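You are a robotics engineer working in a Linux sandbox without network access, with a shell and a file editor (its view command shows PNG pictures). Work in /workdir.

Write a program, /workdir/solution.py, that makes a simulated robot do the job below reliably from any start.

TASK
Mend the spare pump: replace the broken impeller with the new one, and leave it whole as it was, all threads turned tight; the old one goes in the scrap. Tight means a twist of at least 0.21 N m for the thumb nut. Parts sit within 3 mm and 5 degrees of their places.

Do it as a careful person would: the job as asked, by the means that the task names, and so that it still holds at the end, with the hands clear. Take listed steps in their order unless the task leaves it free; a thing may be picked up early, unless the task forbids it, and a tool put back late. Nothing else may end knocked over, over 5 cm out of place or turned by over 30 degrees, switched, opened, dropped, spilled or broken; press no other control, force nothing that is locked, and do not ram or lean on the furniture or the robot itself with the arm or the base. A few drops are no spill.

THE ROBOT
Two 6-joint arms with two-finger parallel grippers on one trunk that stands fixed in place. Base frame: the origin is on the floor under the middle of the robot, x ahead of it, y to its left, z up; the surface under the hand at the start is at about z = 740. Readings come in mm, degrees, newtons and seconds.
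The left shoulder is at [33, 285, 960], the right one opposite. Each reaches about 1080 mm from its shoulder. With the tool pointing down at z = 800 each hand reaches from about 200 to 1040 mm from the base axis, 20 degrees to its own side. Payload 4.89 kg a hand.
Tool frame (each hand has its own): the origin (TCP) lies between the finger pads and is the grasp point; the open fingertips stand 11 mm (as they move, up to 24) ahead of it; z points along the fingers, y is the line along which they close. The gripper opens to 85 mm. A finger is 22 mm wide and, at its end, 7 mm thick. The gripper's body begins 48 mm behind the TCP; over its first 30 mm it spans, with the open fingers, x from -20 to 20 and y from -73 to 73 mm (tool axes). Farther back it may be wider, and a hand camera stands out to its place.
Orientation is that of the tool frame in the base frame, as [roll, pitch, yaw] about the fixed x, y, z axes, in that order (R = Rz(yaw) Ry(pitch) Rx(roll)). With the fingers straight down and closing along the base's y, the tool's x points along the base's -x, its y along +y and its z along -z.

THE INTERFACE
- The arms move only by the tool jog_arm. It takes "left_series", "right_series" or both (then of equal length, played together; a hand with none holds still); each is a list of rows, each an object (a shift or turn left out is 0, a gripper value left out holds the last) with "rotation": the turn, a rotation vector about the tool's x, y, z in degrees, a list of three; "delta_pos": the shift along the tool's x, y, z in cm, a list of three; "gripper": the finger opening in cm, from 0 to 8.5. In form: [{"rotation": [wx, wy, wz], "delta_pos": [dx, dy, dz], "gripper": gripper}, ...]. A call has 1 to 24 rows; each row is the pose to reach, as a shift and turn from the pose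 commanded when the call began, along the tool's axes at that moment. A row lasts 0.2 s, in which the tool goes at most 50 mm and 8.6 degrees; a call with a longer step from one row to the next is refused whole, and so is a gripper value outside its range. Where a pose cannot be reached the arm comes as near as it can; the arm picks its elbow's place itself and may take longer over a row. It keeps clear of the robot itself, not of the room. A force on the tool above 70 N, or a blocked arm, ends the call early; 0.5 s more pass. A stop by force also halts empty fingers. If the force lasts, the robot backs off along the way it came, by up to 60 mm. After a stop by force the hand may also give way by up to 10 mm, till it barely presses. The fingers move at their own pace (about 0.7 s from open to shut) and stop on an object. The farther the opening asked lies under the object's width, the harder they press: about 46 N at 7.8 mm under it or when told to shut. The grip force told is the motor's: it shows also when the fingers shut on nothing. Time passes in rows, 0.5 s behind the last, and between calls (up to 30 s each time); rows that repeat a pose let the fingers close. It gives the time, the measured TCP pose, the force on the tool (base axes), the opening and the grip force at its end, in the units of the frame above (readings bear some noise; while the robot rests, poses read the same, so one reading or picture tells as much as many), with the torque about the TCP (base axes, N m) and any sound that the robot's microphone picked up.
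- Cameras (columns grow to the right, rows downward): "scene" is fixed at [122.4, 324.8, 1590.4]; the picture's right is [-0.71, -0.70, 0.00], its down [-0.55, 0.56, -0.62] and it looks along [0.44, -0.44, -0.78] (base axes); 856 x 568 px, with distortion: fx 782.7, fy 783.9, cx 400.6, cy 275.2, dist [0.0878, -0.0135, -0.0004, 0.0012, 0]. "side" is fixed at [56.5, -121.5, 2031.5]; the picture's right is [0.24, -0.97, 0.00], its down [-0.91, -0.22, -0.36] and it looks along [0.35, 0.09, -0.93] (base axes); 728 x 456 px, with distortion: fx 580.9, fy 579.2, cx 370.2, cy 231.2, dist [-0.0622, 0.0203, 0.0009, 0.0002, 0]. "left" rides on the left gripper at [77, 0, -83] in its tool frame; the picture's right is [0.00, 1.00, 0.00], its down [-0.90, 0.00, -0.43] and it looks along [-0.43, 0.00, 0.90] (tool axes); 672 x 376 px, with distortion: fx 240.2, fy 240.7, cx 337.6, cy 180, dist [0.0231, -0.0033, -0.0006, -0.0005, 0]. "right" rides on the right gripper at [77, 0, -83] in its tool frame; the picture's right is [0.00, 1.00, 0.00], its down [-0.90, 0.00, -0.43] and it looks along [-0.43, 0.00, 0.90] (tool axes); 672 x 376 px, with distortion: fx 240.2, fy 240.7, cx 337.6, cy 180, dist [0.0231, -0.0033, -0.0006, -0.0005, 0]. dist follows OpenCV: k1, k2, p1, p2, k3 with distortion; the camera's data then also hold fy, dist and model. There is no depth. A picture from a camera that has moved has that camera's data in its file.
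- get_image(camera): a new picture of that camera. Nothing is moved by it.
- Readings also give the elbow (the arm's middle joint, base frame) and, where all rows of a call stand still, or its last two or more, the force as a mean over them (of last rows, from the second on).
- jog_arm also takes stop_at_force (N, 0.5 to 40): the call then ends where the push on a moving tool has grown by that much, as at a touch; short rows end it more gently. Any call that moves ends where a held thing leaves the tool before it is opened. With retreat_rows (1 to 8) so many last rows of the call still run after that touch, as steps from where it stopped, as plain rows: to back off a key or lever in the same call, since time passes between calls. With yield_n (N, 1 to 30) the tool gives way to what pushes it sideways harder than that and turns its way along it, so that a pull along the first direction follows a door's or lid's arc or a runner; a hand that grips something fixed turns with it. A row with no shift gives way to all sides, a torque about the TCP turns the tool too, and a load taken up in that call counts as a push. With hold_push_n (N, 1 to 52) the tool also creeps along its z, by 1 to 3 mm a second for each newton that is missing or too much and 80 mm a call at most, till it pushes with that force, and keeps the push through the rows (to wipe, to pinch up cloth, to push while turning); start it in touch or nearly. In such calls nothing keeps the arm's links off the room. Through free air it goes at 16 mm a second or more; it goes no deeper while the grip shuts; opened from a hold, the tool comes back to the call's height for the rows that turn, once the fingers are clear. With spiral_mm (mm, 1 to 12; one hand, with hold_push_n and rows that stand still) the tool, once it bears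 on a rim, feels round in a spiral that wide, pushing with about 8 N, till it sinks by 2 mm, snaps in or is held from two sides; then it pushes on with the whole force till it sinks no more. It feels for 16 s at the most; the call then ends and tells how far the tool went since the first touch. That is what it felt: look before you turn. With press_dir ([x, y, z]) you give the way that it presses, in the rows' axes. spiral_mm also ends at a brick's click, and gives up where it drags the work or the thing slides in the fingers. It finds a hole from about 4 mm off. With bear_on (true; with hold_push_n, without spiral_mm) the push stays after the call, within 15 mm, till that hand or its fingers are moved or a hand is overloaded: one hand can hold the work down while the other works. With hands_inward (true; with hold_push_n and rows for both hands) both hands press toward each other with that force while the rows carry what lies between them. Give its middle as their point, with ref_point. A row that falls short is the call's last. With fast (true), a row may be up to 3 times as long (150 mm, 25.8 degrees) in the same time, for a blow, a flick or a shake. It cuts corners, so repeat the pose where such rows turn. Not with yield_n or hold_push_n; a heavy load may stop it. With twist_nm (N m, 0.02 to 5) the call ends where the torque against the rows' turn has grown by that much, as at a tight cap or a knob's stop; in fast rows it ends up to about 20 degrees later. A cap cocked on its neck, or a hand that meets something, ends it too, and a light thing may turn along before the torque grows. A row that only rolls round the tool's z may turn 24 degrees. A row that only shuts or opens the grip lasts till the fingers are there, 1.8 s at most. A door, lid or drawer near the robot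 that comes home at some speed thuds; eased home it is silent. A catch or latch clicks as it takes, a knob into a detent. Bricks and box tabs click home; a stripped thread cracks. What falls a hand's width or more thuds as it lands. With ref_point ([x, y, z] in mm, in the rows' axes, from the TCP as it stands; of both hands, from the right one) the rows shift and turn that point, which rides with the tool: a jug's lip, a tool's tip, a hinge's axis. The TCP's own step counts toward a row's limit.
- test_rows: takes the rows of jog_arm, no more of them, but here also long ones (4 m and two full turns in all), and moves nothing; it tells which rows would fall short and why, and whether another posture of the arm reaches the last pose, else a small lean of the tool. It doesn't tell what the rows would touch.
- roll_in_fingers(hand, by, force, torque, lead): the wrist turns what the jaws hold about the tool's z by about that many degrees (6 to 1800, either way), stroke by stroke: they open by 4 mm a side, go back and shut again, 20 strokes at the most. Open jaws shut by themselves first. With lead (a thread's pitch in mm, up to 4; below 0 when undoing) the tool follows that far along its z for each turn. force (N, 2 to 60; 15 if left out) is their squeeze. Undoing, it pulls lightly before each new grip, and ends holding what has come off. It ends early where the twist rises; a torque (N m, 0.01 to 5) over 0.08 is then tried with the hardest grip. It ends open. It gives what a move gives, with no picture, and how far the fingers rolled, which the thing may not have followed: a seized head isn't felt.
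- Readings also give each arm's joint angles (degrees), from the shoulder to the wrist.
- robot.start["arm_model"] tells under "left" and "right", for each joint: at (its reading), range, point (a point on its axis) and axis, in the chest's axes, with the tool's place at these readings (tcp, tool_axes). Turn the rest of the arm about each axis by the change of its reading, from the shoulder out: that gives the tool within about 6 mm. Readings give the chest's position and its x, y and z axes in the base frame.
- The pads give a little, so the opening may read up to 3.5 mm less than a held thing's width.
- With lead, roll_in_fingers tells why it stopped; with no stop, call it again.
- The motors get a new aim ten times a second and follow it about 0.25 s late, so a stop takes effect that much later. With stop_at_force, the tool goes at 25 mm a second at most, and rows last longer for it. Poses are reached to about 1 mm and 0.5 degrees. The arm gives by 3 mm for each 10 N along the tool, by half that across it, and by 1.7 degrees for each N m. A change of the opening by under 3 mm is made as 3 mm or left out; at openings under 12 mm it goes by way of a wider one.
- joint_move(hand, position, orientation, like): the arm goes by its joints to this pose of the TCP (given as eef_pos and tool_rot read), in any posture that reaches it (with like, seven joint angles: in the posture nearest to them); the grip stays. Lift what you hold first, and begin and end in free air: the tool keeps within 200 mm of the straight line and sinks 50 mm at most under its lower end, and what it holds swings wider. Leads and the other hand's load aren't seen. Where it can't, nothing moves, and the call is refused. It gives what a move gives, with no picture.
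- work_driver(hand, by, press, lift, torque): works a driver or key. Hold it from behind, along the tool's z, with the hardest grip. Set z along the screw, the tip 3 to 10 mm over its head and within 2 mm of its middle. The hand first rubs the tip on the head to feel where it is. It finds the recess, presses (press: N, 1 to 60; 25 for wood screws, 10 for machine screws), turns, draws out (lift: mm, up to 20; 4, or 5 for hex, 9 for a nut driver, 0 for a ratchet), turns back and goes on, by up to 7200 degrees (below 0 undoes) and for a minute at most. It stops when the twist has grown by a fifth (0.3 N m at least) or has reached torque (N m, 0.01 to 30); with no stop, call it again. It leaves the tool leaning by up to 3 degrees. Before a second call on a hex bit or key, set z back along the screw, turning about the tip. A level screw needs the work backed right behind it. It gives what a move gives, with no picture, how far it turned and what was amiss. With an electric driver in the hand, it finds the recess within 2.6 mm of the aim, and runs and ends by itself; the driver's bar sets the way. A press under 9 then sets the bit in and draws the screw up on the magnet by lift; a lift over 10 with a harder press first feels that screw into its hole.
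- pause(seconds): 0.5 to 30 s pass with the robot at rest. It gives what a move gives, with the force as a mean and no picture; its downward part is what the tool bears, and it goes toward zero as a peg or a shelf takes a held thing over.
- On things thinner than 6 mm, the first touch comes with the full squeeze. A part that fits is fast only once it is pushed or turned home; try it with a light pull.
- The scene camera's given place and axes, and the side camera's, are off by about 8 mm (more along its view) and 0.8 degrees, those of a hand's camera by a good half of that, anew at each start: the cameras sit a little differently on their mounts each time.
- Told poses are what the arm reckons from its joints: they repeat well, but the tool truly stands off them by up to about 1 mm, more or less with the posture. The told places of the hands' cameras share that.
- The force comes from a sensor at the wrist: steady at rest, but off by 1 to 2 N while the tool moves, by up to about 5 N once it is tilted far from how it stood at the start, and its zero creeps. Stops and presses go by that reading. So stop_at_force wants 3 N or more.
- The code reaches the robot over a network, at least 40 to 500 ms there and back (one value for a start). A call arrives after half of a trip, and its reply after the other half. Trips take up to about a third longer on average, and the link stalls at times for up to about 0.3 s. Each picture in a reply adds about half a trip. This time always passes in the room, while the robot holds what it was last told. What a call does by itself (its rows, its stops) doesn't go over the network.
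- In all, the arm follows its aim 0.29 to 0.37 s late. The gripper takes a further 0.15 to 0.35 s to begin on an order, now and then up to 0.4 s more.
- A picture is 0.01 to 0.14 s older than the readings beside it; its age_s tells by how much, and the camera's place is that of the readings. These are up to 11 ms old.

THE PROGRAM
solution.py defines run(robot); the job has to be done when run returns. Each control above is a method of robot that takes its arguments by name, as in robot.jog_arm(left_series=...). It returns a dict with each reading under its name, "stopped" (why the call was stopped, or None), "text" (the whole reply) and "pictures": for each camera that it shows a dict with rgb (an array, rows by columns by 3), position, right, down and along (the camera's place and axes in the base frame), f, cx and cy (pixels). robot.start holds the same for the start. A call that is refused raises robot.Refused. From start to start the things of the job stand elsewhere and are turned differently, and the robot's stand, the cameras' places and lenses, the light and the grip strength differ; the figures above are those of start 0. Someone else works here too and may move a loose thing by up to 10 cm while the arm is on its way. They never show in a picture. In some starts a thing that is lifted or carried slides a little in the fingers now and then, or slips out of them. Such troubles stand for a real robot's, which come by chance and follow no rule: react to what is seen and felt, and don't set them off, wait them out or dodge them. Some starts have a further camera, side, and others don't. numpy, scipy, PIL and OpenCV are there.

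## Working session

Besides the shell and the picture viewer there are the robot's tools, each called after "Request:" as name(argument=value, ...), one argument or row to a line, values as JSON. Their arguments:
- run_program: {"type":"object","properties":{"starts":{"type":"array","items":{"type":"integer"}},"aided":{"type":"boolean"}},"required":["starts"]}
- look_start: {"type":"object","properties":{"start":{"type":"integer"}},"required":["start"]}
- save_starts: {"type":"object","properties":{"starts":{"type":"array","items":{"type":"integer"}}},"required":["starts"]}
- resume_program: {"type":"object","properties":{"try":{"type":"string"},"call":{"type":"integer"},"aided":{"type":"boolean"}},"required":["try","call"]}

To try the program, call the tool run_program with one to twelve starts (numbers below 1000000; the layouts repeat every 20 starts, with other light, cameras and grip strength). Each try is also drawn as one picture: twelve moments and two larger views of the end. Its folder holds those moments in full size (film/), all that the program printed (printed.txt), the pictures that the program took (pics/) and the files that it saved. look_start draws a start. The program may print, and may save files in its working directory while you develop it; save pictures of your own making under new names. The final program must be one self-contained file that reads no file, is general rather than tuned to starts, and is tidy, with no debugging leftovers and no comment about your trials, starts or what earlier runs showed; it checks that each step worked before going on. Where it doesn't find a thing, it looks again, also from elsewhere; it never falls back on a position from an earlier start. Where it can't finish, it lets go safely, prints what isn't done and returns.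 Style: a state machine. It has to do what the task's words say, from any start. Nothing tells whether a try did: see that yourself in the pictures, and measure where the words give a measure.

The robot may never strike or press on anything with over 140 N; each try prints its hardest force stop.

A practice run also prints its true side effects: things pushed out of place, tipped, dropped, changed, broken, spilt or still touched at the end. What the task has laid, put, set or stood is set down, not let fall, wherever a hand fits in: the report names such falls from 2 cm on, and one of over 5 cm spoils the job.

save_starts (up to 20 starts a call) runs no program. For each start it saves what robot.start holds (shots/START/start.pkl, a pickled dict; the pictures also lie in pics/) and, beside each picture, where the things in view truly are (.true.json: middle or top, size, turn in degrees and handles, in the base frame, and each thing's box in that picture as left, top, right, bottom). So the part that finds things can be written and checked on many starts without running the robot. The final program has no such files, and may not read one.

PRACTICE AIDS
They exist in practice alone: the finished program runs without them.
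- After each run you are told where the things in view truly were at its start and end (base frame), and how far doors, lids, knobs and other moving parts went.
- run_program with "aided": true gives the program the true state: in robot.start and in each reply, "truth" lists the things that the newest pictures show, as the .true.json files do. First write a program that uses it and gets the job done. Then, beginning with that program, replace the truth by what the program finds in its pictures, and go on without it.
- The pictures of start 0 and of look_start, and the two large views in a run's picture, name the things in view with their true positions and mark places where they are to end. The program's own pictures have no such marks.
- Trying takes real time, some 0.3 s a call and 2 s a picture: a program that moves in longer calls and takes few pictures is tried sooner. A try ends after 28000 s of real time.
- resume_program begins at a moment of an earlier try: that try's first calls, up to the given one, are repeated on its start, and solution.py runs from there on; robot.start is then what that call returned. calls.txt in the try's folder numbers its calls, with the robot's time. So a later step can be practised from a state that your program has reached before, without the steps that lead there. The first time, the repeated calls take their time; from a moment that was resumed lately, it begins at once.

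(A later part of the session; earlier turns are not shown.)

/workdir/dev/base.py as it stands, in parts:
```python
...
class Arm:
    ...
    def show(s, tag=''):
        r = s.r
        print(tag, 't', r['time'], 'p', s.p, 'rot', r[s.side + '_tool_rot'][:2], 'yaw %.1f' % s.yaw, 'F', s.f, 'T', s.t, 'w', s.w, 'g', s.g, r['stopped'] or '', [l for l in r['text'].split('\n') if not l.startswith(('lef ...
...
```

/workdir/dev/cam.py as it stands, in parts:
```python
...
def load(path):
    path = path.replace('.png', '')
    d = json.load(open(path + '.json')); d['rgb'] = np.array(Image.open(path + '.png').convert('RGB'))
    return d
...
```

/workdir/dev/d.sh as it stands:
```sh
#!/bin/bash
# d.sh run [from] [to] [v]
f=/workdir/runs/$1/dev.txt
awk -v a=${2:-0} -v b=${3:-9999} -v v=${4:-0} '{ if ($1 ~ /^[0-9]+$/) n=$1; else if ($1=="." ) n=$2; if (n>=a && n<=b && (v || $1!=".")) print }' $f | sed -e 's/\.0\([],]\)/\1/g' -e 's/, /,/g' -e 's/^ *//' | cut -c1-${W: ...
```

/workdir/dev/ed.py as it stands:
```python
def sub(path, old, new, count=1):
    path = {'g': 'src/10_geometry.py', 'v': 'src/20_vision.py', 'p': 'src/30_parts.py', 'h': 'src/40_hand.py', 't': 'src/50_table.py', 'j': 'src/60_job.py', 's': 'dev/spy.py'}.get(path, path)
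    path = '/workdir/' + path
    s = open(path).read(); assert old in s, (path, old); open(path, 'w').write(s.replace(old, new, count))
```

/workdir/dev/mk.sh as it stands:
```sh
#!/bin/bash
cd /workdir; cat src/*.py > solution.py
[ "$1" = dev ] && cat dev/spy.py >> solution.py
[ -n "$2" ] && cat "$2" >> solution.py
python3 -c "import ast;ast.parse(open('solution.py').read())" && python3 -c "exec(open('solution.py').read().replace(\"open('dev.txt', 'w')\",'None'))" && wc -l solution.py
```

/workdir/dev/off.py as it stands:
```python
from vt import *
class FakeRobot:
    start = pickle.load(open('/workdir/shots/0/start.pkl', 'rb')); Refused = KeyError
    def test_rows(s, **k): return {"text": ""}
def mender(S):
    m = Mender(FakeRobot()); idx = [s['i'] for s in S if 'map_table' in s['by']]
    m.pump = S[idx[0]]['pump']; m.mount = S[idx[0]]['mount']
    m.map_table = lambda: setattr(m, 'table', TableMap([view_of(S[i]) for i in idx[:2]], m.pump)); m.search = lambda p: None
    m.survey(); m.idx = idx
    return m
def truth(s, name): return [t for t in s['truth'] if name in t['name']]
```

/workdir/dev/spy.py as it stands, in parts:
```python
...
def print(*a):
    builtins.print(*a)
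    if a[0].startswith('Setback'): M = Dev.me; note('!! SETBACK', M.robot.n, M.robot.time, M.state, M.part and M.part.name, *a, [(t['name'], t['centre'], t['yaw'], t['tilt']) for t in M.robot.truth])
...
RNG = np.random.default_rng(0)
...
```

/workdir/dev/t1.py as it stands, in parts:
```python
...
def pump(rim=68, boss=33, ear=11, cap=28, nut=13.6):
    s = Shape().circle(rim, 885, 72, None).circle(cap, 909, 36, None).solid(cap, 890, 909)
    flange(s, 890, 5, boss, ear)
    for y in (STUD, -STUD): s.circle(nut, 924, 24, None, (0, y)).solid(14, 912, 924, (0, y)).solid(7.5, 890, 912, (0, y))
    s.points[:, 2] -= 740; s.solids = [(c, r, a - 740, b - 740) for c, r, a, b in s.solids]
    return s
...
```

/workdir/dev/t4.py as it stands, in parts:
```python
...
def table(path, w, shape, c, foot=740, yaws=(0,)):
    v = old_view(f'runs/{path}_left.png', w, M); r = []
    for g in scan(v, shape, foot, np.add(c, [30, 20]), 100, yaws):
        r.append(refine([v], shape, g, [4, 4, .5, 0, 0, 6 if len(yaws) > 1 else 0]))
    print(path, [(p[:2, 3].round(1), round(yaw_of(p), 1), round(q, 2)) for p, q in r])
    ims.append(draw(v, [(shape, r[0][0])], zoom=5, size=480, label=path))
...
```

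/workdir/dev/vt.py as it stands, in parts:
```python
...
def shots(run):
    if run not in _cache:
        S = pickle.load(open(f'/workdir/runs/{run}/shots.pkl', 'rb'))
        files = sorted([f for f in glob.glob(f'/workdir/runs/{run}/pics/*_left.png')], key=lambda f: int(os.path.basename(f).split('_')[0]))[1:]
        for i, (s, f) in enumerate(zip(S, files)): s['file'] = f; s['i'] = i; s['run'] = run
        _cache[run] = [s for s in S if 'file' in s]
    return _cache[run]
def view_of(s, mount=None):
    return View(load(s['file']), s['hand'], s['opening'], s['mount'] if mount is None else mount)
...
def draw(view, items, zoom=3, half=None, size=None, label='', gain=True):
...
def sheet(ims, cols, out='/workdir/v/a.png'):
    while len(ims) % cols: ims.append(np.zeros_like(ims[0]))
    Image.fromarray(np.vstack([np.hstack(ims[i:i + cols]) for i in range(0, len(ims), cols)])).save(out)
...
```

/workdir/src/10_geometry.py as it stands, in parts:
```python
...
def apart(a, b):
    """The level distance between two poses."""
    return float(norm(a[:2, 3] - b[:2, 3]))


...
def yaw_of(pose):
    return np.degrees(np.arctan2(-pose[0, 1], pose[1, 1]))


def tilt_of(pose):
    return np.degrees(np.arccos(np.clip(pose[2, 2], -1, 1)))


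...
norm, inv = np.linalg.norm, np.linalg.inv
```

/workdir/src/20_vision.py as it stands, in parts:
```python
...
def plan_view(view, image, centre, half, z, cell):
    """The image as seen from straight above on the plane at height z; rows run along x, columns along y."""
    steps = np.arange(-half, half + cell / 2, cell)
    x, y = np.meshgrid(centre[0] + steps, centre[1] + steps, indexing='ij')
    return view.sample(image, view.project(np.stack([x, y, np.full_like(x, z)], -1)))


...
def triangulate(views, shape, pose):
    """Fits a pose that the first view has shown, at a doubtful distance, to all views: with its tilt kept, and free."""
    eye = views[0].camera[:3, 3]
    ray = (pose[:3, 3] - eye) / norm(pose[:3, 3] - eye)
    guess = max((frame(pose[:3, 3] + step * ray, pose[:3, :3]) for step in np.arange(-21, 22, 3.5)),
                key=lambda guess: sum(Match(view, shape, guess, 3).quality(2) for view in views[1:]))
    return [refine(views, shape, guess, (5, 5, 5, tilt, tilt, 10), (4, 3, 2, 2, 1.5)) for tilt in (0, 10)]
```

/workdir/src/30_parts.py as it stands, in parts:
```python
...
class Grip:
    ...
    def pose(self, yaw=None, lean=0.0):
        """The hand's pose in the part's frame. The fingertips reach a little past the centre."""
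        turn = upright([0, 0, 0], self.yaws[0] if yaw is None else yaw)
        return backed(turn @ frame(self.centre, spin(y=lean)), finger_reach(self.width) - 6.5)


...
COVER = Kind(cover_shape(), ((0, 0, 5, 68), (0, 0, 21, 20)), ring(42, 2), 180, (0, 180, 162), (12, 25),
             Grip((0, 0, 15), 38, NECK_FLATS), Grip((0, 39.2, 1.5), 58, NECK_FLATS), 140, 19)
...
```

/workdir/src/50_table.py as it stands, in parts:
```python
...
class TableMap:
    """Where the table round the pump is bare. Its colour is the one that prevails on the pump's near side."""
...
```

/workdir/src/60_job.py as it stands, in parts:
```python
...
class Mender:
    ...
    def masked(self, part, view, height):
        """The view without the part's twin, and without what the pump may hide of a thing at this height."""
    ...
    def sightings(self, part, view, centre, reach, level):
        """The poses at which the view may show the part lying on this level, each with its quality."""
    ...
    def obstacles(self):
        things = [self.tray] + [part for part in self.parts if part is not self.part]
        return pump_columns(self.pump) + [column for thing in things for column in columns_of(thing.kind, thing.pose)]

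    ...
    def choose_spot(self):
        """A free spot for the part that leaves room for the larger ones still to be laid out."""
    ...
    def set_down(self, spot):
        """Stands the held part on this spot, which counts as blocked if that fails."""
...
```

```bash
cd /workdir; for r in "025_start27 120 126" "025_start33 101 106" "025_start33 271 276" "025_start23 305 309"; do dev/d.sh $r 1 | grep -v "spot\|gauge\|recover\|SETBACK" | sed -e 's/F \[.*\] T [^ ]* //' | cut -c1-150; echo; done
```

```text
. 120 281.6 l [419.9,-39.8,916.9] yaw 0.2 w 70.8 g 0.0  ([420,-40,897],-90,0)
. 121 283.8 l [419.9,-39.7,917.1] yaw 0.4 w 56.1 g 39.2  ([420,-40,897],-90,0)
121 283.8 lift strainer
. 122 286.2 l [420.5,-40.4,936.8] yaw 0.4 w 56.1 g 39.6  ([420,-40,917],-90,0)
122 286.2 lay_down strainer
## 124 287.8 stopped in row 3 (left hand): the held thing left the tool; the commanded pose is now the measured one [420.5,-39.6,970.9]
. 124 287.8 l [420.5,-39.6,970.9] yaw 0.4 w 43.6 g 1.7 STOP ([420,-39,897],-90,0)
. 125 289.9 l [420.3,-39.7,970.9] yaw 0.4 w 57.6 g 0.0  ([420,-39,897],-90,0)
. 126 291.4 l [420.3,-39.7,1003] yaw 0.4 w 57.6 g 0.1  ([420,-39,897],-90,0)
126 291.4 locate strainer

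. 102 256.8 l [519.3,-46.4,984.6] yaw 115.0 w 27.6 g 37.8  ([520,-46,956],-10,0)
. 103 260.9 l [383.8,-190.6,983.5] yaw 0.3 w 27.6 g 36.4  ([384,-190,955],-125,0)
## 104 263.7 stopped in row 3 (left hand): the held thing left the tool; the commanded pose is now the measured one [384.2,-190.7,932.6]
## heard 104 263.7 thud
. 104 263.7 l [384.2,-190.7,932.6] yaw -0.1 w 16.8 g 0.0 STOP ([394,-131,757],131,180)
. 105 264.9 l [384.1,-190.7,932.6] yaw -0.1 w 30.7 g 0.0  ([393,-131,757],131,180)
. 106 266.6 l [384,-190.8,964.3] yaw -0.1 w 30.7 g 0.1  ([393,-131,757],131,180)
106 266.6 locate right thumb nut

. 271 600.1 l [433.3,185.4,801.1] yaw 22.1 w 52.3 g 0.2  ([433,186,751],-90,0)
. 272 602.8 l [432.5,185.6,771.9] yaw 22.1 w 52.3 g 0.0  ([433,186,751],-90,0)
. 273 605.1 l [432.5,185.4,772] yaw 22.1 w 36.7 g 38.2  ([433,186,751],-90,0)
273 605.1 lift cover
## 274 607.9 stopped in row 10 (left hand): the held thing left the tool; the commanded pose is now the measured one [432.7,185.7,796.9]
. 274 607.9 l [432.7,185.7,796.9] yaw 22.1 w 0.0 g 25.6 STOP ([433,186,751],-90,0)
. 275 609.4 l [432.7,185.7,796.9] yaw 22.1 w 13.9 g 0.1  ([433,186,751],-90,0)
. 276 611.0 l [432.8,185.6,829.1] yaw 22.1 w 13.9 g 0.1  ([433,186,751],-90,0)
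276 611.0 locate cover

. 305 660.0 l [316,-86.6,784] yaw 0.1 w 42.0 g 0.1  ([317,-86,757],-127,0)
. 306 662.2 l [316,-86.5,784.1] yaw 0.1 w 27.5 g 34.6  ([317,-86,757],-127,0)
306 662.2 lift right thumb nut
## 307 664.3 stopped in row 6 (left hand): the held thing left the tool; the commanded pose is now the measured one [316,-86.4,799.1]
. 307 664.3 l [316,-86.4,799.1] yaw 0.1 w 0.0 g 27.9 STOP ([316,-87,757],-129,0)
. 308 665.8 l [316.1,-86.4,799.1] yaw 0.1 w 14.1 g 0.1  ([316,-87,757],-129,0)
. 309 667.6 l [315.7,-86.1,831] yaw 0.1 w 14.1 g 0.1  ([316,-87,757],-129,0)
309 667.6 locate right thumb nut
```

```bash
cd /workdir/dev; cat > e15.py <<'EOF'
from ed import sub
sub('j', '''        """A picture from this place, counted from the pump's foot."""
        place = self.pump[:3, 3] + [np.clip(x, -150, 170), np.clip(y, -320, 320), height]
''', '''        """A picture from this place, counted from the pump's foot; after setbacks, from a little elsewhere."""
        x, y = (x, y) + self.random.uniform(-5, 5, 2) * np.clip(self.effort - 2, 0, 8)
        place = self.pump[:3, 3] + [np.clip(x, -150, 170), np.clip(y, -320, 320), height]
''')
sub('p', '''    def odds(self, pose):
        """The weight of a sighting: a pose that needs something to lean on has to be borne out better."""
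        return 1.0 if np.abs(tilt_of(pose) - np.array(self.tilts)).min() < 8 else 0.8

''', '')
sub('p', '''    where: str = 'seat'             # seat, hand, loose or lost
''', '''    where: str = 'seat'             # seat, hand, loose or lost

    def odds(self, pose):
        """A sighting counts for more where the part was left, and for less if it needs something to lean on."""
        if self.where == 'loose' and norm(pose[:3, 3] - self.pose[:3, 3]) < 8 and tilt_of(pose) < 5:
            return 1.2
        return 1.0 if np.abs(tilt_of(pose) - np.array(self.kind.tilts)).min() < 8 else 0.8
''')
sub('j', "quality * kind.odds(pose)", "quality * part.odds(pose)", 2)
EOF
python3 e15.py; cat > chaos2.py <<'EOF'
_drops = {}
def CHAOS(m, rows):
    key = (m.part.name, m.goal)
    if m.state in ('lay_down', 'scrap') and apart(m.left.aim, m.pump) < 70 and key not in _drops and len(rows) > 1:
        _drops[key] = 1; m.effort = 0
        return True
EOF
cd ..; dev/mk.sh dev dev/chaos2.py
```

```text
1521 solution.py
```

Request:
run_program(
  starts=[21,24,26,29],
  aided=true,
)

```text
start 21: the program ran to its end; ended at 1050 s after 498 calls; force stops 0; side effects: none; picture: runs/026_start21/film.png
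truly, at the start (base frame, mm): new impeller middle [551.0, 175.0, 754.0], turned -36.0 degrees; pump cover middle [420.0, 10.0, 890.0], turned -90.0 degrees; intake strainer middle [420.0, 10.0, 897.0], turned -90.0 degrees; thumb nut middle [420.0, 66.0, 907.0], turned -90.0 degrees; thumb nut middle [420.0, -46.0, 907.0], turned -90.0 degrees; scrap top [462.0, -186.0, 744.0], turned -94.0 degrees; leaflet middle [656.0, -170.0, 873.0], turned -88.0 degrees; scrap tray middle [462.0, -186.0, 752.0], turned -94.0 degrees; red two-by-two brick middle [441.0, -299.0, 752.0], turned 91.0 degrees; black round brick middle [436.0, -354.0, 752.0], turned 87.0 degrees; black two-by-two brick middle [443.0, -405.0, 752.0], turned 92.0 degrees; yellow two-by-ten building plate middle [383.0, -367.0, 745.0], turned -88.0 degrees; white two-by-two building plate middle [326.0, -303.0, 745.0], turned 91.0 degrees
truly, at the end (base frame, mm): new impeller middle [420.0, 10.0, 876.0], turned -36.0 degrees; pump cover middle [420.0, 10.0, 890.0], turned -90.0 degrees; intake strainer middle [420.0, 10.0, 897.0], turned -90.0 degrees; thumb nut middle [420.0, 66.0, 907.0], turned -135.0 degrees; thumb nut middle [420.0, -46.0, 907.0], turned -132.0 degrees; broken impeller middle [460.0, -183.0, 758.0], turned -90.0 degrees; scrap top [462.0, -186.0, 744.0], turned -94.0 degrees; scrap tray middle [462.0, -186.0, 752.0], turned -94.0 degrees; leaflet middle [656.0, -170.0, 873.0], turned -88.0 degrees; grey base plate middle [351.0, -623.0, 745.0], turned 90.0 degrees; leaflet middle [674.0, -685.0, 873.0], turned -90.0 degrees; red two-by-two brick middle [441.0, -299.0, 752.0], turned 91.0 degrees; white two-by-two building plate middle [326.0, -303.0, 745.0], turned 91.0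 degrees; yellow two-by-two brick middle [445.0, -462.0, 752.0], turned -89.0 degrees
Setback: the part left the fingers.
left thumb nut: table
Setback: the part left the fingers.
right thumb nut: table
Setback: the part left the fingers.
strainer: table
Setback: the part left the fingers.
cover: table
Setback: the part left the fingers.
broken impeller: scrap
new impeller: seat
cover: seat
strainer: seat
right thumb nut: seat
left thumb nut: seat
right thumb nut: tight
left thumb nut: tight
broken impeller: scrap
The pump is mended, and the broken impeller is in the scrap.

start 24: the program ran to its end; ended at 1075 s after 525 calls; force stops 0; side effects: none; picture: runs/026_start24/film.png
truly, at the start (base frame, mm): new impeller middle [468.0, 265.0, 754.0], turned -158.0 degrees; pump cover middle [470.0, 60.0, 890.0], turned -90.0 degrees; intake strainer middle [470.0, 60.0, 897.0], turned -90.0 degrees; thumb nut middle [470.0, 116.0, 907.0], turned -90.0 degrees; thumb nut middle [470.0, 4.0, 907.0], turned -90.0 degrees; scrap top [465.0, -135.0, 744.0], turned -80.0 degrees; red two-by-two brick middle [491.0, -249.0, 752.0], turned 91.0 degrees; leaflet middle [712.0, -15.0, 873.0], turned -87.0 degrees
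truly, at the end (base frame, mm): new impeller middle [470.0, 60.0, 876.0], turned -158.0 degrees; pump cover middle [470.0, 60.0, 890.0], turned -90.0 degrees; intake strainer middle [470.0, 61.0, 897.0], turned -90.0 degrees; thumb nut middle [470.0, 116.0, 907.0], turned -136.0 degrees; thumb nut middle [470.0, 4.0, 907.0], turned -133.0 degrees; broken impeller middle [463.0, -134.0, 758.0], turned -90.0 degrees; scrap top [465.0, -135.0, 744.0], turned -80.0 degrees; leaflet middle [712.0, -15.0, 873.0], turned -87.0 degrees; scrap tray middle [465.0, -135.0, 752.0], turned -80.0 degrees; grey base plate middle [401.0, -573.0, 745.0], turned 90.0 degrees; red two-by-two brick middle [491.0, -249.0, 752.0], turned 91.0 degrees; white two-by-two building plate middle [376.0, -253.0, 745.0], turned 91.0 degrees
Setback: the part left the fingers.
left thumb nut: table
Setback: the part left the fingers.
right thumb nut: table
Setback: the part left the fingers.
strainer: table
Setback: the part left the fingers.
Setback: there is no room for the cover.
cover: table
Setback: the part left the fingers.
broken impeller: scrap
new impeller: seat
cover: seat
strainer: seat
right thumb nut: seat
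left thumb nut: seat
right thumb nut: tight
left thumb nut: tight
broken impeller: scrap
The pump is mended, and the broken impeller is in the scrap.

start 26: the program ran to its end; ended at 1048 s after 516 calls; force stops 0; side effects: none; picture: runs/026_start26/film.png
truly, at the start (base frame, mm): new impeller middle [478.0, 233.0, 754.0], turned -176.0 degrees; pump cover middle [520.0, 10.0, 890.0], turned -90.0 degrees; intake strainer middle [520.0, 10.0, 897.0], turned -90.0 degrees; thumb nut middle [520.0, 66.0, 907.0], turned -90.0 degrees; thumb nut middle [520.0, -46.0, 907.0], turned -90.0 degrees; scrap top [543.0, -190.0, 744.0], turned -104.0 degrees; scrap tray middle [543.0, -190.0, 752.0], turned -104.0 degrees; leaflet middle [750.0, -88.0, 873.0], turned -89.0 degrees; red two-by-two brick middle [541.0, -299.0, 752.0], turned 91.0 degrees; black round brick middle [536.0, -354.0, 752.0], turned 87.0 degrees; white two-by-two building plate middle [426.0, -303.0, 745.0], turned 91.0 degrees; black round brick middle [425.0, -361.0, 752.0], turned 85.0 degrees; yellow two-by-ten building plate middle [483.0, -367.0, 745.0], turned -88.0 degrees; green two-by-four brick middle [368.0, -318.0, 752.0], turned -89.0 degrees
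truly, at the end (base frame, mm): new impeller middle [520.0, 10.0, 876.0], turned -176.0 degrees; pump cover middle [520.0, 10.0, 890.0], turned -90.0 degrees; intake strainer middle [521.0, 10.0, 897.0], turned -90.0 degrees; thumb nut middle [520.0, 66.0, 907.0], turned -137.0 degrees; thumb nut middle [520.0, -46.0, 907.0], turned -133.0 degrees; broken impeller middle [543.0, -187.0, 758.0], turned -90.0 degrees; scrap top [543.0, -190.0, 744.0], turned -104.0 degrees; leaflet middle [750.0, -88.0, 873.0], turned -89.0 degrees; scrap tray middle [543.0, -190.0, 752.0], turned -104.0 degrees; grey base plate middle [451.0, -623.0, 745.0], turned 90.0 degrees; red two-by-two brick middle [541.0, -299.0, 752.0], turned 91.0 degrees; white two-by-two building plate middle [426.0, -303.0, 745.0], turned 91.0 degrees; white two-by-three brick middle [367.0, -443.0, 752.0], turned -87.0 degrees
Setback: the part left the fingers.
left thumb nut: table
Setback: the part left the fingers.
right thumb nut: table
Setback: the part left the fingers.
strainer: table
Setback: the part left the fingers.
Setback: the part left the fingers.
cover: table
Setback: the part left the fingers.
broken impeller: scrap
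new impeller: seat
cover: seat
strainer: seat
right thumb nut: seat
left thumb nut: seat
right thumb nut: tight
left thumb nut: tight
broken impeller: scrap
The pump is mended, and the broken impeller is in the scrap.

start 29: the program ran to its end; ended at 1032 s after 504 calls; force stops 0; side effects: none; picture: runs/026_start29/film.png
truly, at the start (base frame, mm): new impeller middle [481.0, 158.0, 754.0], turned 134.0 degrees; pump cover middle [420.0, 10.0, 890.0], turned -90.0 degrees; intake strainer middle [420.0, 10.0, 897.0], turned -90.0 degrees; thumb nut middle [420.0, 66.0, 907.0], turned -90.0 degrees; thumb nut middle [420.0, -46.0, 907.0], turned -90.0 degrees; scrap top [437.0, -183.0, 744.0], turned -100.0 degrees; leaflet middle [671.0, -118.0, 873.0], turned -89.0 degrees; scrap tray middle [437.0, -183.0, 752.0], turned -100.0 degrees; red two-by-two brick middle [441.0, -299.0, 752.0], turned 91.0 degrees; black round brick middle [436.0, -354.0, 752.0], turned 87.0 degrees; black two-by-two brick middle [443.0, -405.0, 752.0], turned 92.0 degrees; yellow two-by-ten building plate middle [383.0, -367.0, 745.0], turned -88.0 degrees; white two-by-two building plate middle [326.0, -303.0, 745.0], turned 91.0 degrees; black round brick middle [325.0, -361.0, 752.0], turned 85.0 degrees; yellow two-by-two brick middle [445.0, -462.0, 752.0], turned -89.0 degrees; green two-by-four brick middle [268.0, -318.0, 752.0], turned -89.0 degrees
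truly, at the end (base frame, mm): new impeller middle [420.0, 10.0, 876.0], turned 115.0 degrees; pump cover middle [420.0, 10.0, 890.0], turned -90.0 degrees; intake strainer middle [420.0, 11.0, 897.0], turned -90.0 degrees; thumb nut middle [420.0, 66.0, 907.0], turned -126.0 degrees; thumb nut middle [420.0, -46.0, 907.0], turned -137.0 degrees; broken impeller middle [436.0, -180.0, 758.0], turned -90.0 degrees; scrap top [437.0, -183.0, 744.0], turned -100.0 degrees; scrap tray middle [437.0, -183.0, 752.0], turned -100.0 degrees; leaflet middle [671.0, -118.0, 873.0], turned -89.0 degrees; grey base plate middle [351.0, -623.0, 745.0], turned 90.0 degrees; leaflet middle [674.0, -685.0, 873.0], turned -90.0 degrees; red two-by-two brick middle [441.0, -299.0, 752.0], turned 91.0 degrees; white two-by-two building plate middle [326.0, -303.0, 745.0], turned 91.0 degrees; yellow two-by-two brick middle [445.0, -462.0, 752.0], turned -89.0 degrees
Setback: the part left the fingers.
left thumb nut: table
Setback: the part left the fingers.
right thumb nut: table
Setback: the part left the fingers.
strainer: table
Setback: the part left the fingers.
cover: table
Setback: the part left the fingers.
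broken impeller: scrap
new impeller: seat
Setback: the cover is not where it was.
cover: seat
strainer: seat
right thumb nut: seat
left thumb nut: seat
right thumb nut: tight
left thumb nut: tight
broken impeller: scrap
The pump is mended, and the broken impeller is in the scrap.
```

```bash
cd /workdir; for s in 21 24 26 29; do echo == $s; dev/d.sh 026_start$s 0 330 0 | grep -A7 "^## .*CHAOS" | grep "CHAOS\|found\|examine" | sed -e 's/held thing left the tool//' -e 's/ yaw [-0-9.]*//' -e 's/thumb //' | awk '/CHAOS/{printf "%s ", $4} /examine/{printf "q%s ", $3} /found/{print}' | cut -c1-150; done; echo;  dev/d.sh 026_start24 0 330 0 | grep "spot\|SETBACK" | cut -c1-90 | uniq
```

```text
== 21
CHAOS q0.64 found left nut seat c[419.9,65.9,914.3] tilt 0.0 true ([420,66,913],-16,0)
CHAOS q0.69 found right nut seat c[419.9,-46.1,914.2] tilt 0.0 true ([420,-46,913],-17,0)
CHAOS q0.70 found strainer seat c[419.9,9.9,898.2] tilt 0.0 true ([420,10,897],-91,0)
CHAOS q0.67 found cover seat c[419.9,9.9,891.9] tilt 0.0 true ([420,9,891],-90,0)
CHAOS q0.79 found broken impeller seat c[419.9,9.9,895.3] tilt 0.0 true ([420,10,893],-90,3)
== 24
CHAOS q0.64 found left nut seat c[469.6,116,914.2] tilt 0.0 true ([470,116,913],-15,0)
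CHAOS q0.72 found right nut seat c[470.1,4,914.3] tilt 0.0 true ([470,4,913],-16,0)
CHAOS q0.69 found strainer seat c[469.8,60,898.1] tilt 0.0 true ([470,60,897],-90,0)
CHAOS q0.74 found cover seat c[469.8,60,891.6] tilt 0.0 true ([470,61,891],-90,0)
CHAOS q0.75 found broken impeller seat c[469.8,60,895.4] tilt 0.0 true ([469,59,894],-90,5)
== 26
CHAOS q0.66 found left nut seat c[520.6,66.1,915] tilt 0.0 true ([520,66,913],-14,0)
CHAOS q0.69 found right nut seat c[520.6,-45.9,915.5] tilt 0.0 true ([520,-46,913],-9,0)
CHAOS q0.71 found strainer seat c[520.6,10.1,899] tilt 0.0 true ([520,10,897],-90,0)
CHAOS q0.67 found cover seat c[520.6,10.1,892.7] tilt 0.0 true ([520,9,891],-89,0)
CHAOS q0.81 found broken impeller seat c[520.6,10.1,895.9] tilt 0.0 true ([519,10,893],-90,5)
== 29
CHAOS q0.73 found left nut seat c[420.3,66.1,914.2] tilt 0.0 true ([420,66,913],-11,0)
CHAOS q0.74 found right nut seat c[420.3,-45.9,914.3] tilt 0.0 true ([420,-46,913],-19,0)
CHAOS q0.78 found strainer seat c[420.3,10.1,898.2] tilt 0.0 true ([419,11,897],-90,0)
CHAOS q0.78 found cover seat c[420.3,10.1,891.4] tilt 0.0 true ([420,10,891],-90,0)
CHAOS q0.82 found broken impeller seat c[420.3,10.1,893.6] tilt 0.0 true ([420,10,891],-90,0)

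spot [-128,-128]
!! SETBACK 60 132.2 lay_down left thumb nut Setback: the part left the fingers. [('new imp
spot [56,144]
spot [-128,-200]
!! SETBACK 124 284.5 lay_down right thumb nut Setback: the part left the fingers. [('new i
spot [-96,-96]
spot [-144,-8]
!! SETBACK 167 368.7 lay_down strainer Setback: the part left the fingers. [('new impeller
spot [-176,-88]
spot [-128,160]
!! SETBACK 210 444.9 lay_down cover Setback: the part left the fingers. [('new impeller',[
!! SETBACK 222 472.8 approach cover Setback: there is no room for the cover. [('new impell
spot [136,200]
!! SETBACK 270 579.5 scrap broken impeller Setback: the part left the fingers. [('new impe
```

```bash
cd /workdir/dev; cat > t17.py <<'EOF'
from off import *
S = shots(sys.argv[1]); m = mender(S); idx = m.idx; ims = []
for k in [int(a) for a in sys.argv[2:]]:
    vs = [view_of(S[i]) for i in idx[2 * k:2 * k + 2]]; T = TableMap(vs, m.pump, m.table.colour if m.table else None)
    top = 0
    for v in vs:
        c = plan_view(v, v.clear, T.centre, T.HALF, T.centre[2], 2.0) > .99; p = plan_view(v, v.rgb, T.centre, T.HALF, T.centre[2], 2.0)
        top = np.where(c[..., None], p, top) if np.isscalar(top) else np.where((c & (np.arange(p.shape[1])[None] > 270))[..., None], p, top)
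    im = (255 * (top / 255) ** .7).clip(0, 255).astype(np.uint8).copy()
    for thr, col in ((0, (255, 0, 0)), (70, (0, 255, 0))):
        cs, _ = cv2.findContours(cv2.resize((T.room > thr).astype(np.uint8), im.shape[:2], interpolation=cv2.INTER_NEAREST), cv2.RETR_LIST, cv2.CHAIN_APPROX_NONE); cv2.drawContours(im, cs, -1, col, 1)
    im = im[::-1, ::-1][50:370, 20:370].copy(); cv2.putText(im, f'{k} {S[idx[2*k]]["part"]}', (3, 13), 0, .45, (255, 255, 0), 1); ims.append(im)
sheet(ims, 4)
EOF
python3 t17.py 026_start24 1 2 8 9
```

```text
(no output)
```

View /workdir/v/a.png

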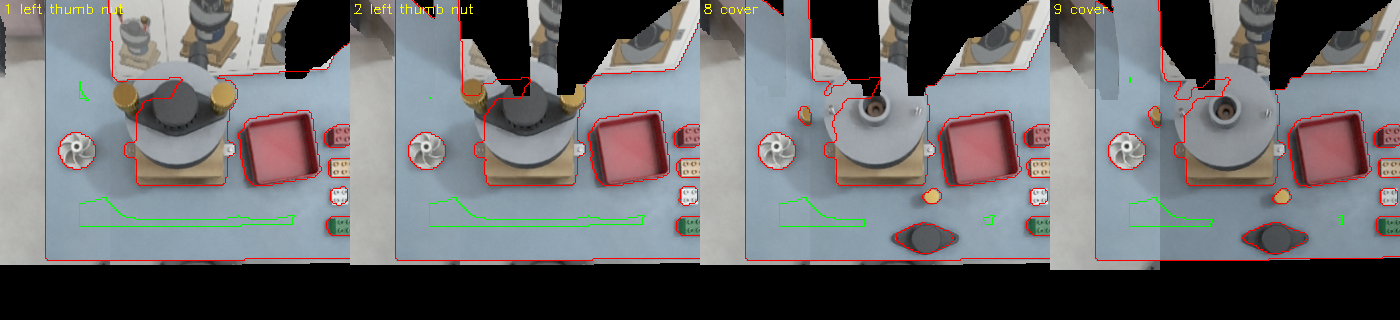

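```bash
cd /workdir/dev; cat > e16.py <<'EOF'
from ed import sub
sub('j', "columns, table, yaw = self.obstacles() + self.blocked, self.table, yaw_of(self.pump)", "columns, table, yaw = self.obstacles(), self.table, yaw_of(self.pump)")
sub('j', """            usable = (free > 2) & (room > 4)
""", """            merit -= 60 * sum(norm(places - spot[:3, 3], axis=1) < 35 for spot in self.failed_spots)
            usable = (free > 2) & (room > 4)
""")
sub('j', "self.parts, self.jobs, self.blocked = [], [], []", "self.parts, self.jobs, self.failed_spots = [], [], []")
sub('j', """        self.effort = 0
        if self.goal == 'tight':""", """        self.effort, self.failed_spots = 0, []
        if self.goal == 'tight':""")
sub('j', '''        """Stands the held part on this spot, which counts as blocked if that fails."""
''', '''        """Stands the held part on this spot."""
''')
sub('j', "        self.blocked.append((*spot[:3, 3], 15))\n", "")
sub('j', "        self.blocked.pop()\n", "")
sub('j', """        self.set_down(self.choose_spot())
        if self.goal != 'table' or""", """        spot = self.choose_spot()
        try:
            self.set_down(spot)
        except Trouble:
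            if self.hand.held_width:
                self.failed_spots.append(spot)
            raise
        if self.goal != 'table' or""")
EOF
python3 e16.py; grep -n blocked ../src/*; cat > chaos3.py <<'EOF'
_drops = {}
def CHAOS(m, rows):
    # drops near the end of the way to the pump, and in the descent over it
    key = (m.part.name, m.goal)
    if m.state == 'fit' and apart(m.left.aim, m.pump) < 70 and key not in _drops and len(rows) > 1:
        _drops[key] = 1; m.effort = 0
        return True
    if m.state in ('lay_down', 'scrap') and apart(m.left.aim, m.pump) < 70 and key not in _drops and len(rows) > 5 and np.hypot(*rows[-1]['delta_pos'][:2]) > 5:
        _drops[key] = 1; m.effort = 0; del rows[int(RNG.integers(2, 5)):]
        return True
EOF
cd ..; dev/mk.sh dev dev/chaos3.py
```

```text
1530 solution.py
```

Request:
run_program(
  starts=[22,24,30],
  aided=true,
)

```text
start 22: the program ran to its end; ended at 871 s after 373 calls; force stops 0; side effects: lp nut0 on the floor; picture: runs/027_start22/film.png
truly, at the start (base frame, mm): new impeller middle [311.0, 188.0, 754.0], turned 123.0 degrees; pump cover middle [420.0, 10.0, 890.0], turned -90.0 degrees; intake strainer middle [420.0, 10.0, 897.0], turned -90.0 degrees; thumb nut middle [420.0, 66.0, 907.0], turned -90.0 degrees; thumb nut middle [420.0, -46.0, 907.0], turned -90.0 degrees; scrap top [484.0, -189.0, 744.0], turned -92.0 degrees; leaflet middle [666.0, -134.0, 873.0], turned -89.0 degrees; leaflet middle [886.0, -295.0, 873.0], turned 90.0 degrees; red two-by-two brick middle [441.0, -299.0, 752.0], turned 91.0 degrees; black round brick middle [437.0, -354.0, 752.0], turned 87.0 degrees; black two-by-two brick middle [443.0, -405.0, 752.0], turned 92.0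 degrees; scrap tray middle [484.0, -189.0, 752.0], turned -92.0 degrees; yellow two-by-two brick middle [445.0, -461.0, 752.0], turned -89.0 degrees; yellow two-by-ten building plate middle [384.0, -367.0, 745.0], turned -88.0 degrees
truly, at the end (base frame, mm): 
Setback: the part left the fingers.
Setback: the left thumb nut is not to be seen.
Setback: the left thumb nut is not to be seen.
Setback: the left thumb nut is not to be seen.
Setback: the left thumb nut is not to be seen.
Setback: the left thumb nut is not to be seen.
Setback: the left thumb nut is not to be seen.
Setback: the left thumb nut is not to be seen.
Not done: left thumb nut to table; right thumb nut to table; strainer to table; cover to table; broken impeller to scrap; new impeller to seat; cover to seat; strainer to seat; right thumb nut to seat; left thumb nut to seat; right thumb nut to tight; left thumb nut to tight; broken impeller to scrap

start 24: the program ran to its end; ended at 837 s after 376 calls; force stops 0; side effects: lp nut0 on the floor; picture: runs/027_start24/film.png
truly, at the start (base frame, mm): new impeller middle [468.0, 265.0, 754.0], turned -158.0 degrees; pump cover middle [470.0, 60.0, 890.0], turned -90.0 degrees; intake strainer middle [470.0, 60.0, 897.0], turned -90.0 degrees; thumb nut middle [470.0, 116.0, 907.0], turned -90.0 degrees; thumb nut middle [470.0, 4.0, 907.0], turned -90.0 degrees; scrap top [465.0, -135.0, 744.0], turned -80.0 degrees; red two-by-two brick middle [491.0, -249.0, 752.0], turned 91.0 degrees; leaflet middle [712.0, -15.0, 873.0], turned -87.0 degrees
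truly, at the end (base frame, mm): new impeller middle [468.0, 265.0, 754.0], turned -158.0 degrees; pump cover middle [470.0, 60.0, 890.0], turned -90.0 degrees; intake strainer middle [470.0, 60.0, 897.0], turned -90.0 degrees; thumb nut middle [890.0, 140.0, 12.0], turned -92.0 degrees; thumb nut middle [470.0, 4.0, 907.0], turned -90.0 degrees; scrap top [465.0, -135.0, 744.0], turned -80.0 degrees; grey base plate middle [401.0, -573.0, 745.0], turned 90.0 degrees
Setback: the part left the fingers.
Setback: the left thumb nut is not to be seen.
Setback: the left thumb nut is not to be seen.
Setback: the left thumb nut is not to be seen.
Setback: the left thumb nut is not to be seen.
Setback: the left thumb nut is not to be seen.
Setback: the left thumb nut is not to be seen.
Setback: the left thumb nut is not to be seen.
Not done: left thumb nut to table; right thumb nut to table; strainer to table; cover to table; broken impeller to scrap; new impeller to seat; cover to seat; strainer to seat; right thumb nut to seat; left thumb nut to seat; right thumb nut to tight; left thumb nut to tight; broken impeller to scrap

start 30: the program ran to its end; ended at 946 s after 413 calls; force stops 0; side effects: none; picture: runs/027_start30/film.png
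truly, at the start (base frame, mm): new impeller middle [492.0, 189.0, 754.0], turned 144.0 degrees; pump cover middle [470.0, 10.0, 890.0], turned -90.0 degrees; intake strainer middle [470.0, 10.0, 897.0], turned -90.0 degrees; thumb nut middle [470.0, 66.0, 907.0], turned -90.0 degrees; thumb nut middle [470.0, -46.0, 907.0], turned -90.0 degrees; scrap top [470.0, -203.0, 744.0], turned -85.0 degrees; red two-by-two brick middle [491.0, -299.0, 752.0], turned 91.0 degrees; leaflet middle [721.0, -92.0, 873.0], turned -92.0 degrees; scrap tray middle [470.0, -203.0, 752.0], turned -85.0 degrees; black round brick middle [486.0, -354.0, 752.0], turned 87.0 degrees
truly, at the end (base frame, mm): new impeller middle [493.0, 189.0, 754.0], turned 144.0 degrees; pump cover middle [418.0, 221.0, 759.0], turned -128.0 degrees; intake strainer middle [341.0, 13.0, 752.0], turned -90.0 degrees; thumb nut middle [358.0, -111.0, 757.0], turned 60.0 degrees; thumb nut middle [584.0, 186.0, 757.0], turned 106.0 degrees; scrap top [470.0, -203.0, 744.0], turned -85.0 degrees; grey base plate middle [401.0, -623.0, 745.0], turned 90.0 degrees
Setback: the part left the fingers.
left thumb nut: table
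Setback: the part left the fingers.
right thumb nut: table
Setback: the part left the fingers.
strainer: table
Setback: the part left the fingers.
Setback: the fingers met something over the cover.
Setback: the right hand did not get the cover.
Setback: the hand cannot get to the place for the cover.
Setback: the hand cannot get to the place for the cover.
Setback: the hand cannot get to the place for the cover.
Setback: the hand cannot get to the place for the cover.
Setback: the hand cannot get to the place for the cover.
Setback: the hand cannot get to the place for the cover.
Setback: the hand cannot get to the place for the cover.
Setback: the hand cannot get to the place for the cover.
Setback: the hand cannot get to the place for the cover.
Setback: the hand cannot get to the place for the cover.
Not done: cover to table; broken impeller to scrap; new impeller to seat; cover to seat; strainer to seat; right thumb nut to seat; left thumb nut to seat; right thumb nut to tight; left thumb nut to tight; broken impeller to scrap
```

```bash
cd /workdir; dev/d.sh 027_start30 0 999 0 | grep -n "cover" | head -3 >/dev/null; dev/d.sh 027_start30 0 999 0 | awk '/lay_down cover/{f=1} f' | grep -v "sight\|spot" | sed -e "s/ \[('.*//" | cut -c1-175 | head -28; python3 - <<'EOF'
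import pickle
S = pickle.load(open('/workdir/runs/027_start30/shots.pkl','rb')); print(len(S), [(i, s['n'], s['state']) for i, s in enumerate(S)][-14:])
EOF
```

```text
323 751.2 lay_down cover
## 327 757.2 CHAOS held thing left the tool [447.5,43.5,970.7]
!! SETBACK 327 757.2 lay_down cover Setback: the part left the fingers.
327 757.2 recover cover
329 760.7 locate cover
examine 91 0.73 c[318.7,33.1,757.7] yaw 142.5 tilt 161.7 true ([316,38,772],-127,19)
found cover loose c[318.7,33.1,757.6] yaw 142.5 tilt 161.7 true ([316,38,772],-127,19)
339 813.9 approach cover
plan 1 back lean 160 [350.7,55.3,778.7] yaw -58.9 tilt 2.0 room [-2.5]
confirm 94 c[318.6,32.9,757.9] yaw 142.5 tilt 161.0 shift [-0,-0,0.3] true ([316,38,772],-127,19)
347 829.9 grasp cover
!! SETBACK 349 833.4 grasp cover Setback: the fingers met something over the cover.
349 833.4 recover cover
351 836.8 locate cover
examine 97 0.70 c[316.7,35.8,756.2] yaw -37.2 tilt 162.9 true ([314,41,771],-127,18)
found cover loose c[316.7,35.8,757.2] yaw -37.2 tilt 162.9 true ([314,41,771],-127,18)
358 858.3 approach cover
plan 1 back lean 170 [347.6,59.3,778.7] yaw -58.8 tilt 7.2 room [-2.5]
confirm 100 c[316.3,36.1,757.2] yaw -37.3 tilt 162.1 shift [-0.3,0.5,-0] true ([314,41,771],-127,18)
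366 874.3 grasp cover
369 881.7 lift cover
370 884.7 hand_over cover
gauge 101 True cover [0.2,-39.4,-13.1] yaw 26.2 tilt 174.4 w 58.0 => c[445.1,-123.2,1123.2] yaw -47.8 tilt 94.1 true ([437,-112,1124],-138,86)
!! SETBACK 380 909.2 hand_over cover Setback: the right hand did not get the cover.
380 909.2 recover cover
383 916.5 lay_down cover
!! SETBACK 385 916.5 lay_down cover Setback: the hand cannot get to the place for the cover.
385 916.5 recover cover
102 [(88, 333, 'locate'), (89, 335, 'locate'), (90, 337, 'locate'), (91, 339, 'locate'), (92, 342, 'approach'), (93, 344, 'approach'), (94, 347, 'approach'), (95, 354, 'locate'), (96, 356, 'locate'), (97, 358, 'locate'), (98, 361, 'approach'), (99, 363, 'approach'), (100, 366, 'approach'), (101, 374, 'hand_over')]
```

```bash
cd /workdir/dev; cat > t18.py <<'EOF'
from off import *
S = shots('027_start30'); m = mender(S); part = m.parts[3]; part.where = 'lost'; m.part = part
COVER.tilts, COVER.leans = (0, 180), (12, 25, 162)
for i0 in (89, 95):
    vs = [view_of(S[i]) for i in range(i0, i0 + 3)]
    f = sorted(m.sightings(part, vs[0], np.array([330, 20.]), 140, 0), key=lambda f: -f[1])
    ims = []
    for p, q in f[:5]:
        r = triangulate([m.masked(part, v, 740) for v in vs], COVER.shape, p)
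        print(i0, '%.2f' % q, show(p), '->', [('%.2f' % b, round(tilt_of(a))) for a, b in r])
        ims.append(draw(vs[0], [(COVER.shape, r[1][0])], zoom=3, size=260, half=75, label='%.2f %d' % (r[1][1], tilt_of(r[1][0]))))
sheet(ims, 5)
EOF
python3 t18.py
```

```text
89 0.61 [317.7, 34.5, 767.6] yaw 142.7 tilt 21.0 -> [('0.74', 21), ('0.83', 19)]
89 0.61 [316.8, 35.7, 767.4] yaw 142.3 tilt 161.6 -> [('0.73', 162), ('0.72', 161)]
89 0.58 [317.0, 34.7, 762.3] yaw -38.1 tilt 172.5 -> [('0.41', 172), ('0.72', 161)]
89 0.57 [318.0, 35.4, 757.9] yaw 142.6 tilt 17.5 -> [('0.81', 17), ('0.82', 19)]
89 0.43 [317.2, 32.4, 741.4] yaw 140.4 tilt 0.0 -> [('0.32', 0), ('0.45', 7)]
95 0.61 [316.1, 37.7, 758.2] yaw 142.9 tilt 16.7 -> [('0.82', 17), ('0.82', 19)]
95 0.59 [316.5, 36.4, 762.5] yaw -39.1 tilt 173.1 -> [('0.40', 173), ('0.71', 162)]
95 0.57 [315.6, 37.7, 767.7] yaw 142.5 tilt 20.7 -> [('0.73', 21), ('0.82', 19)]
95 0.50 [313.7, 35.9, 767.2] yaw -36.4 tilt 166.7 -> [('0.30', 167), ('0.70', 163)]
```

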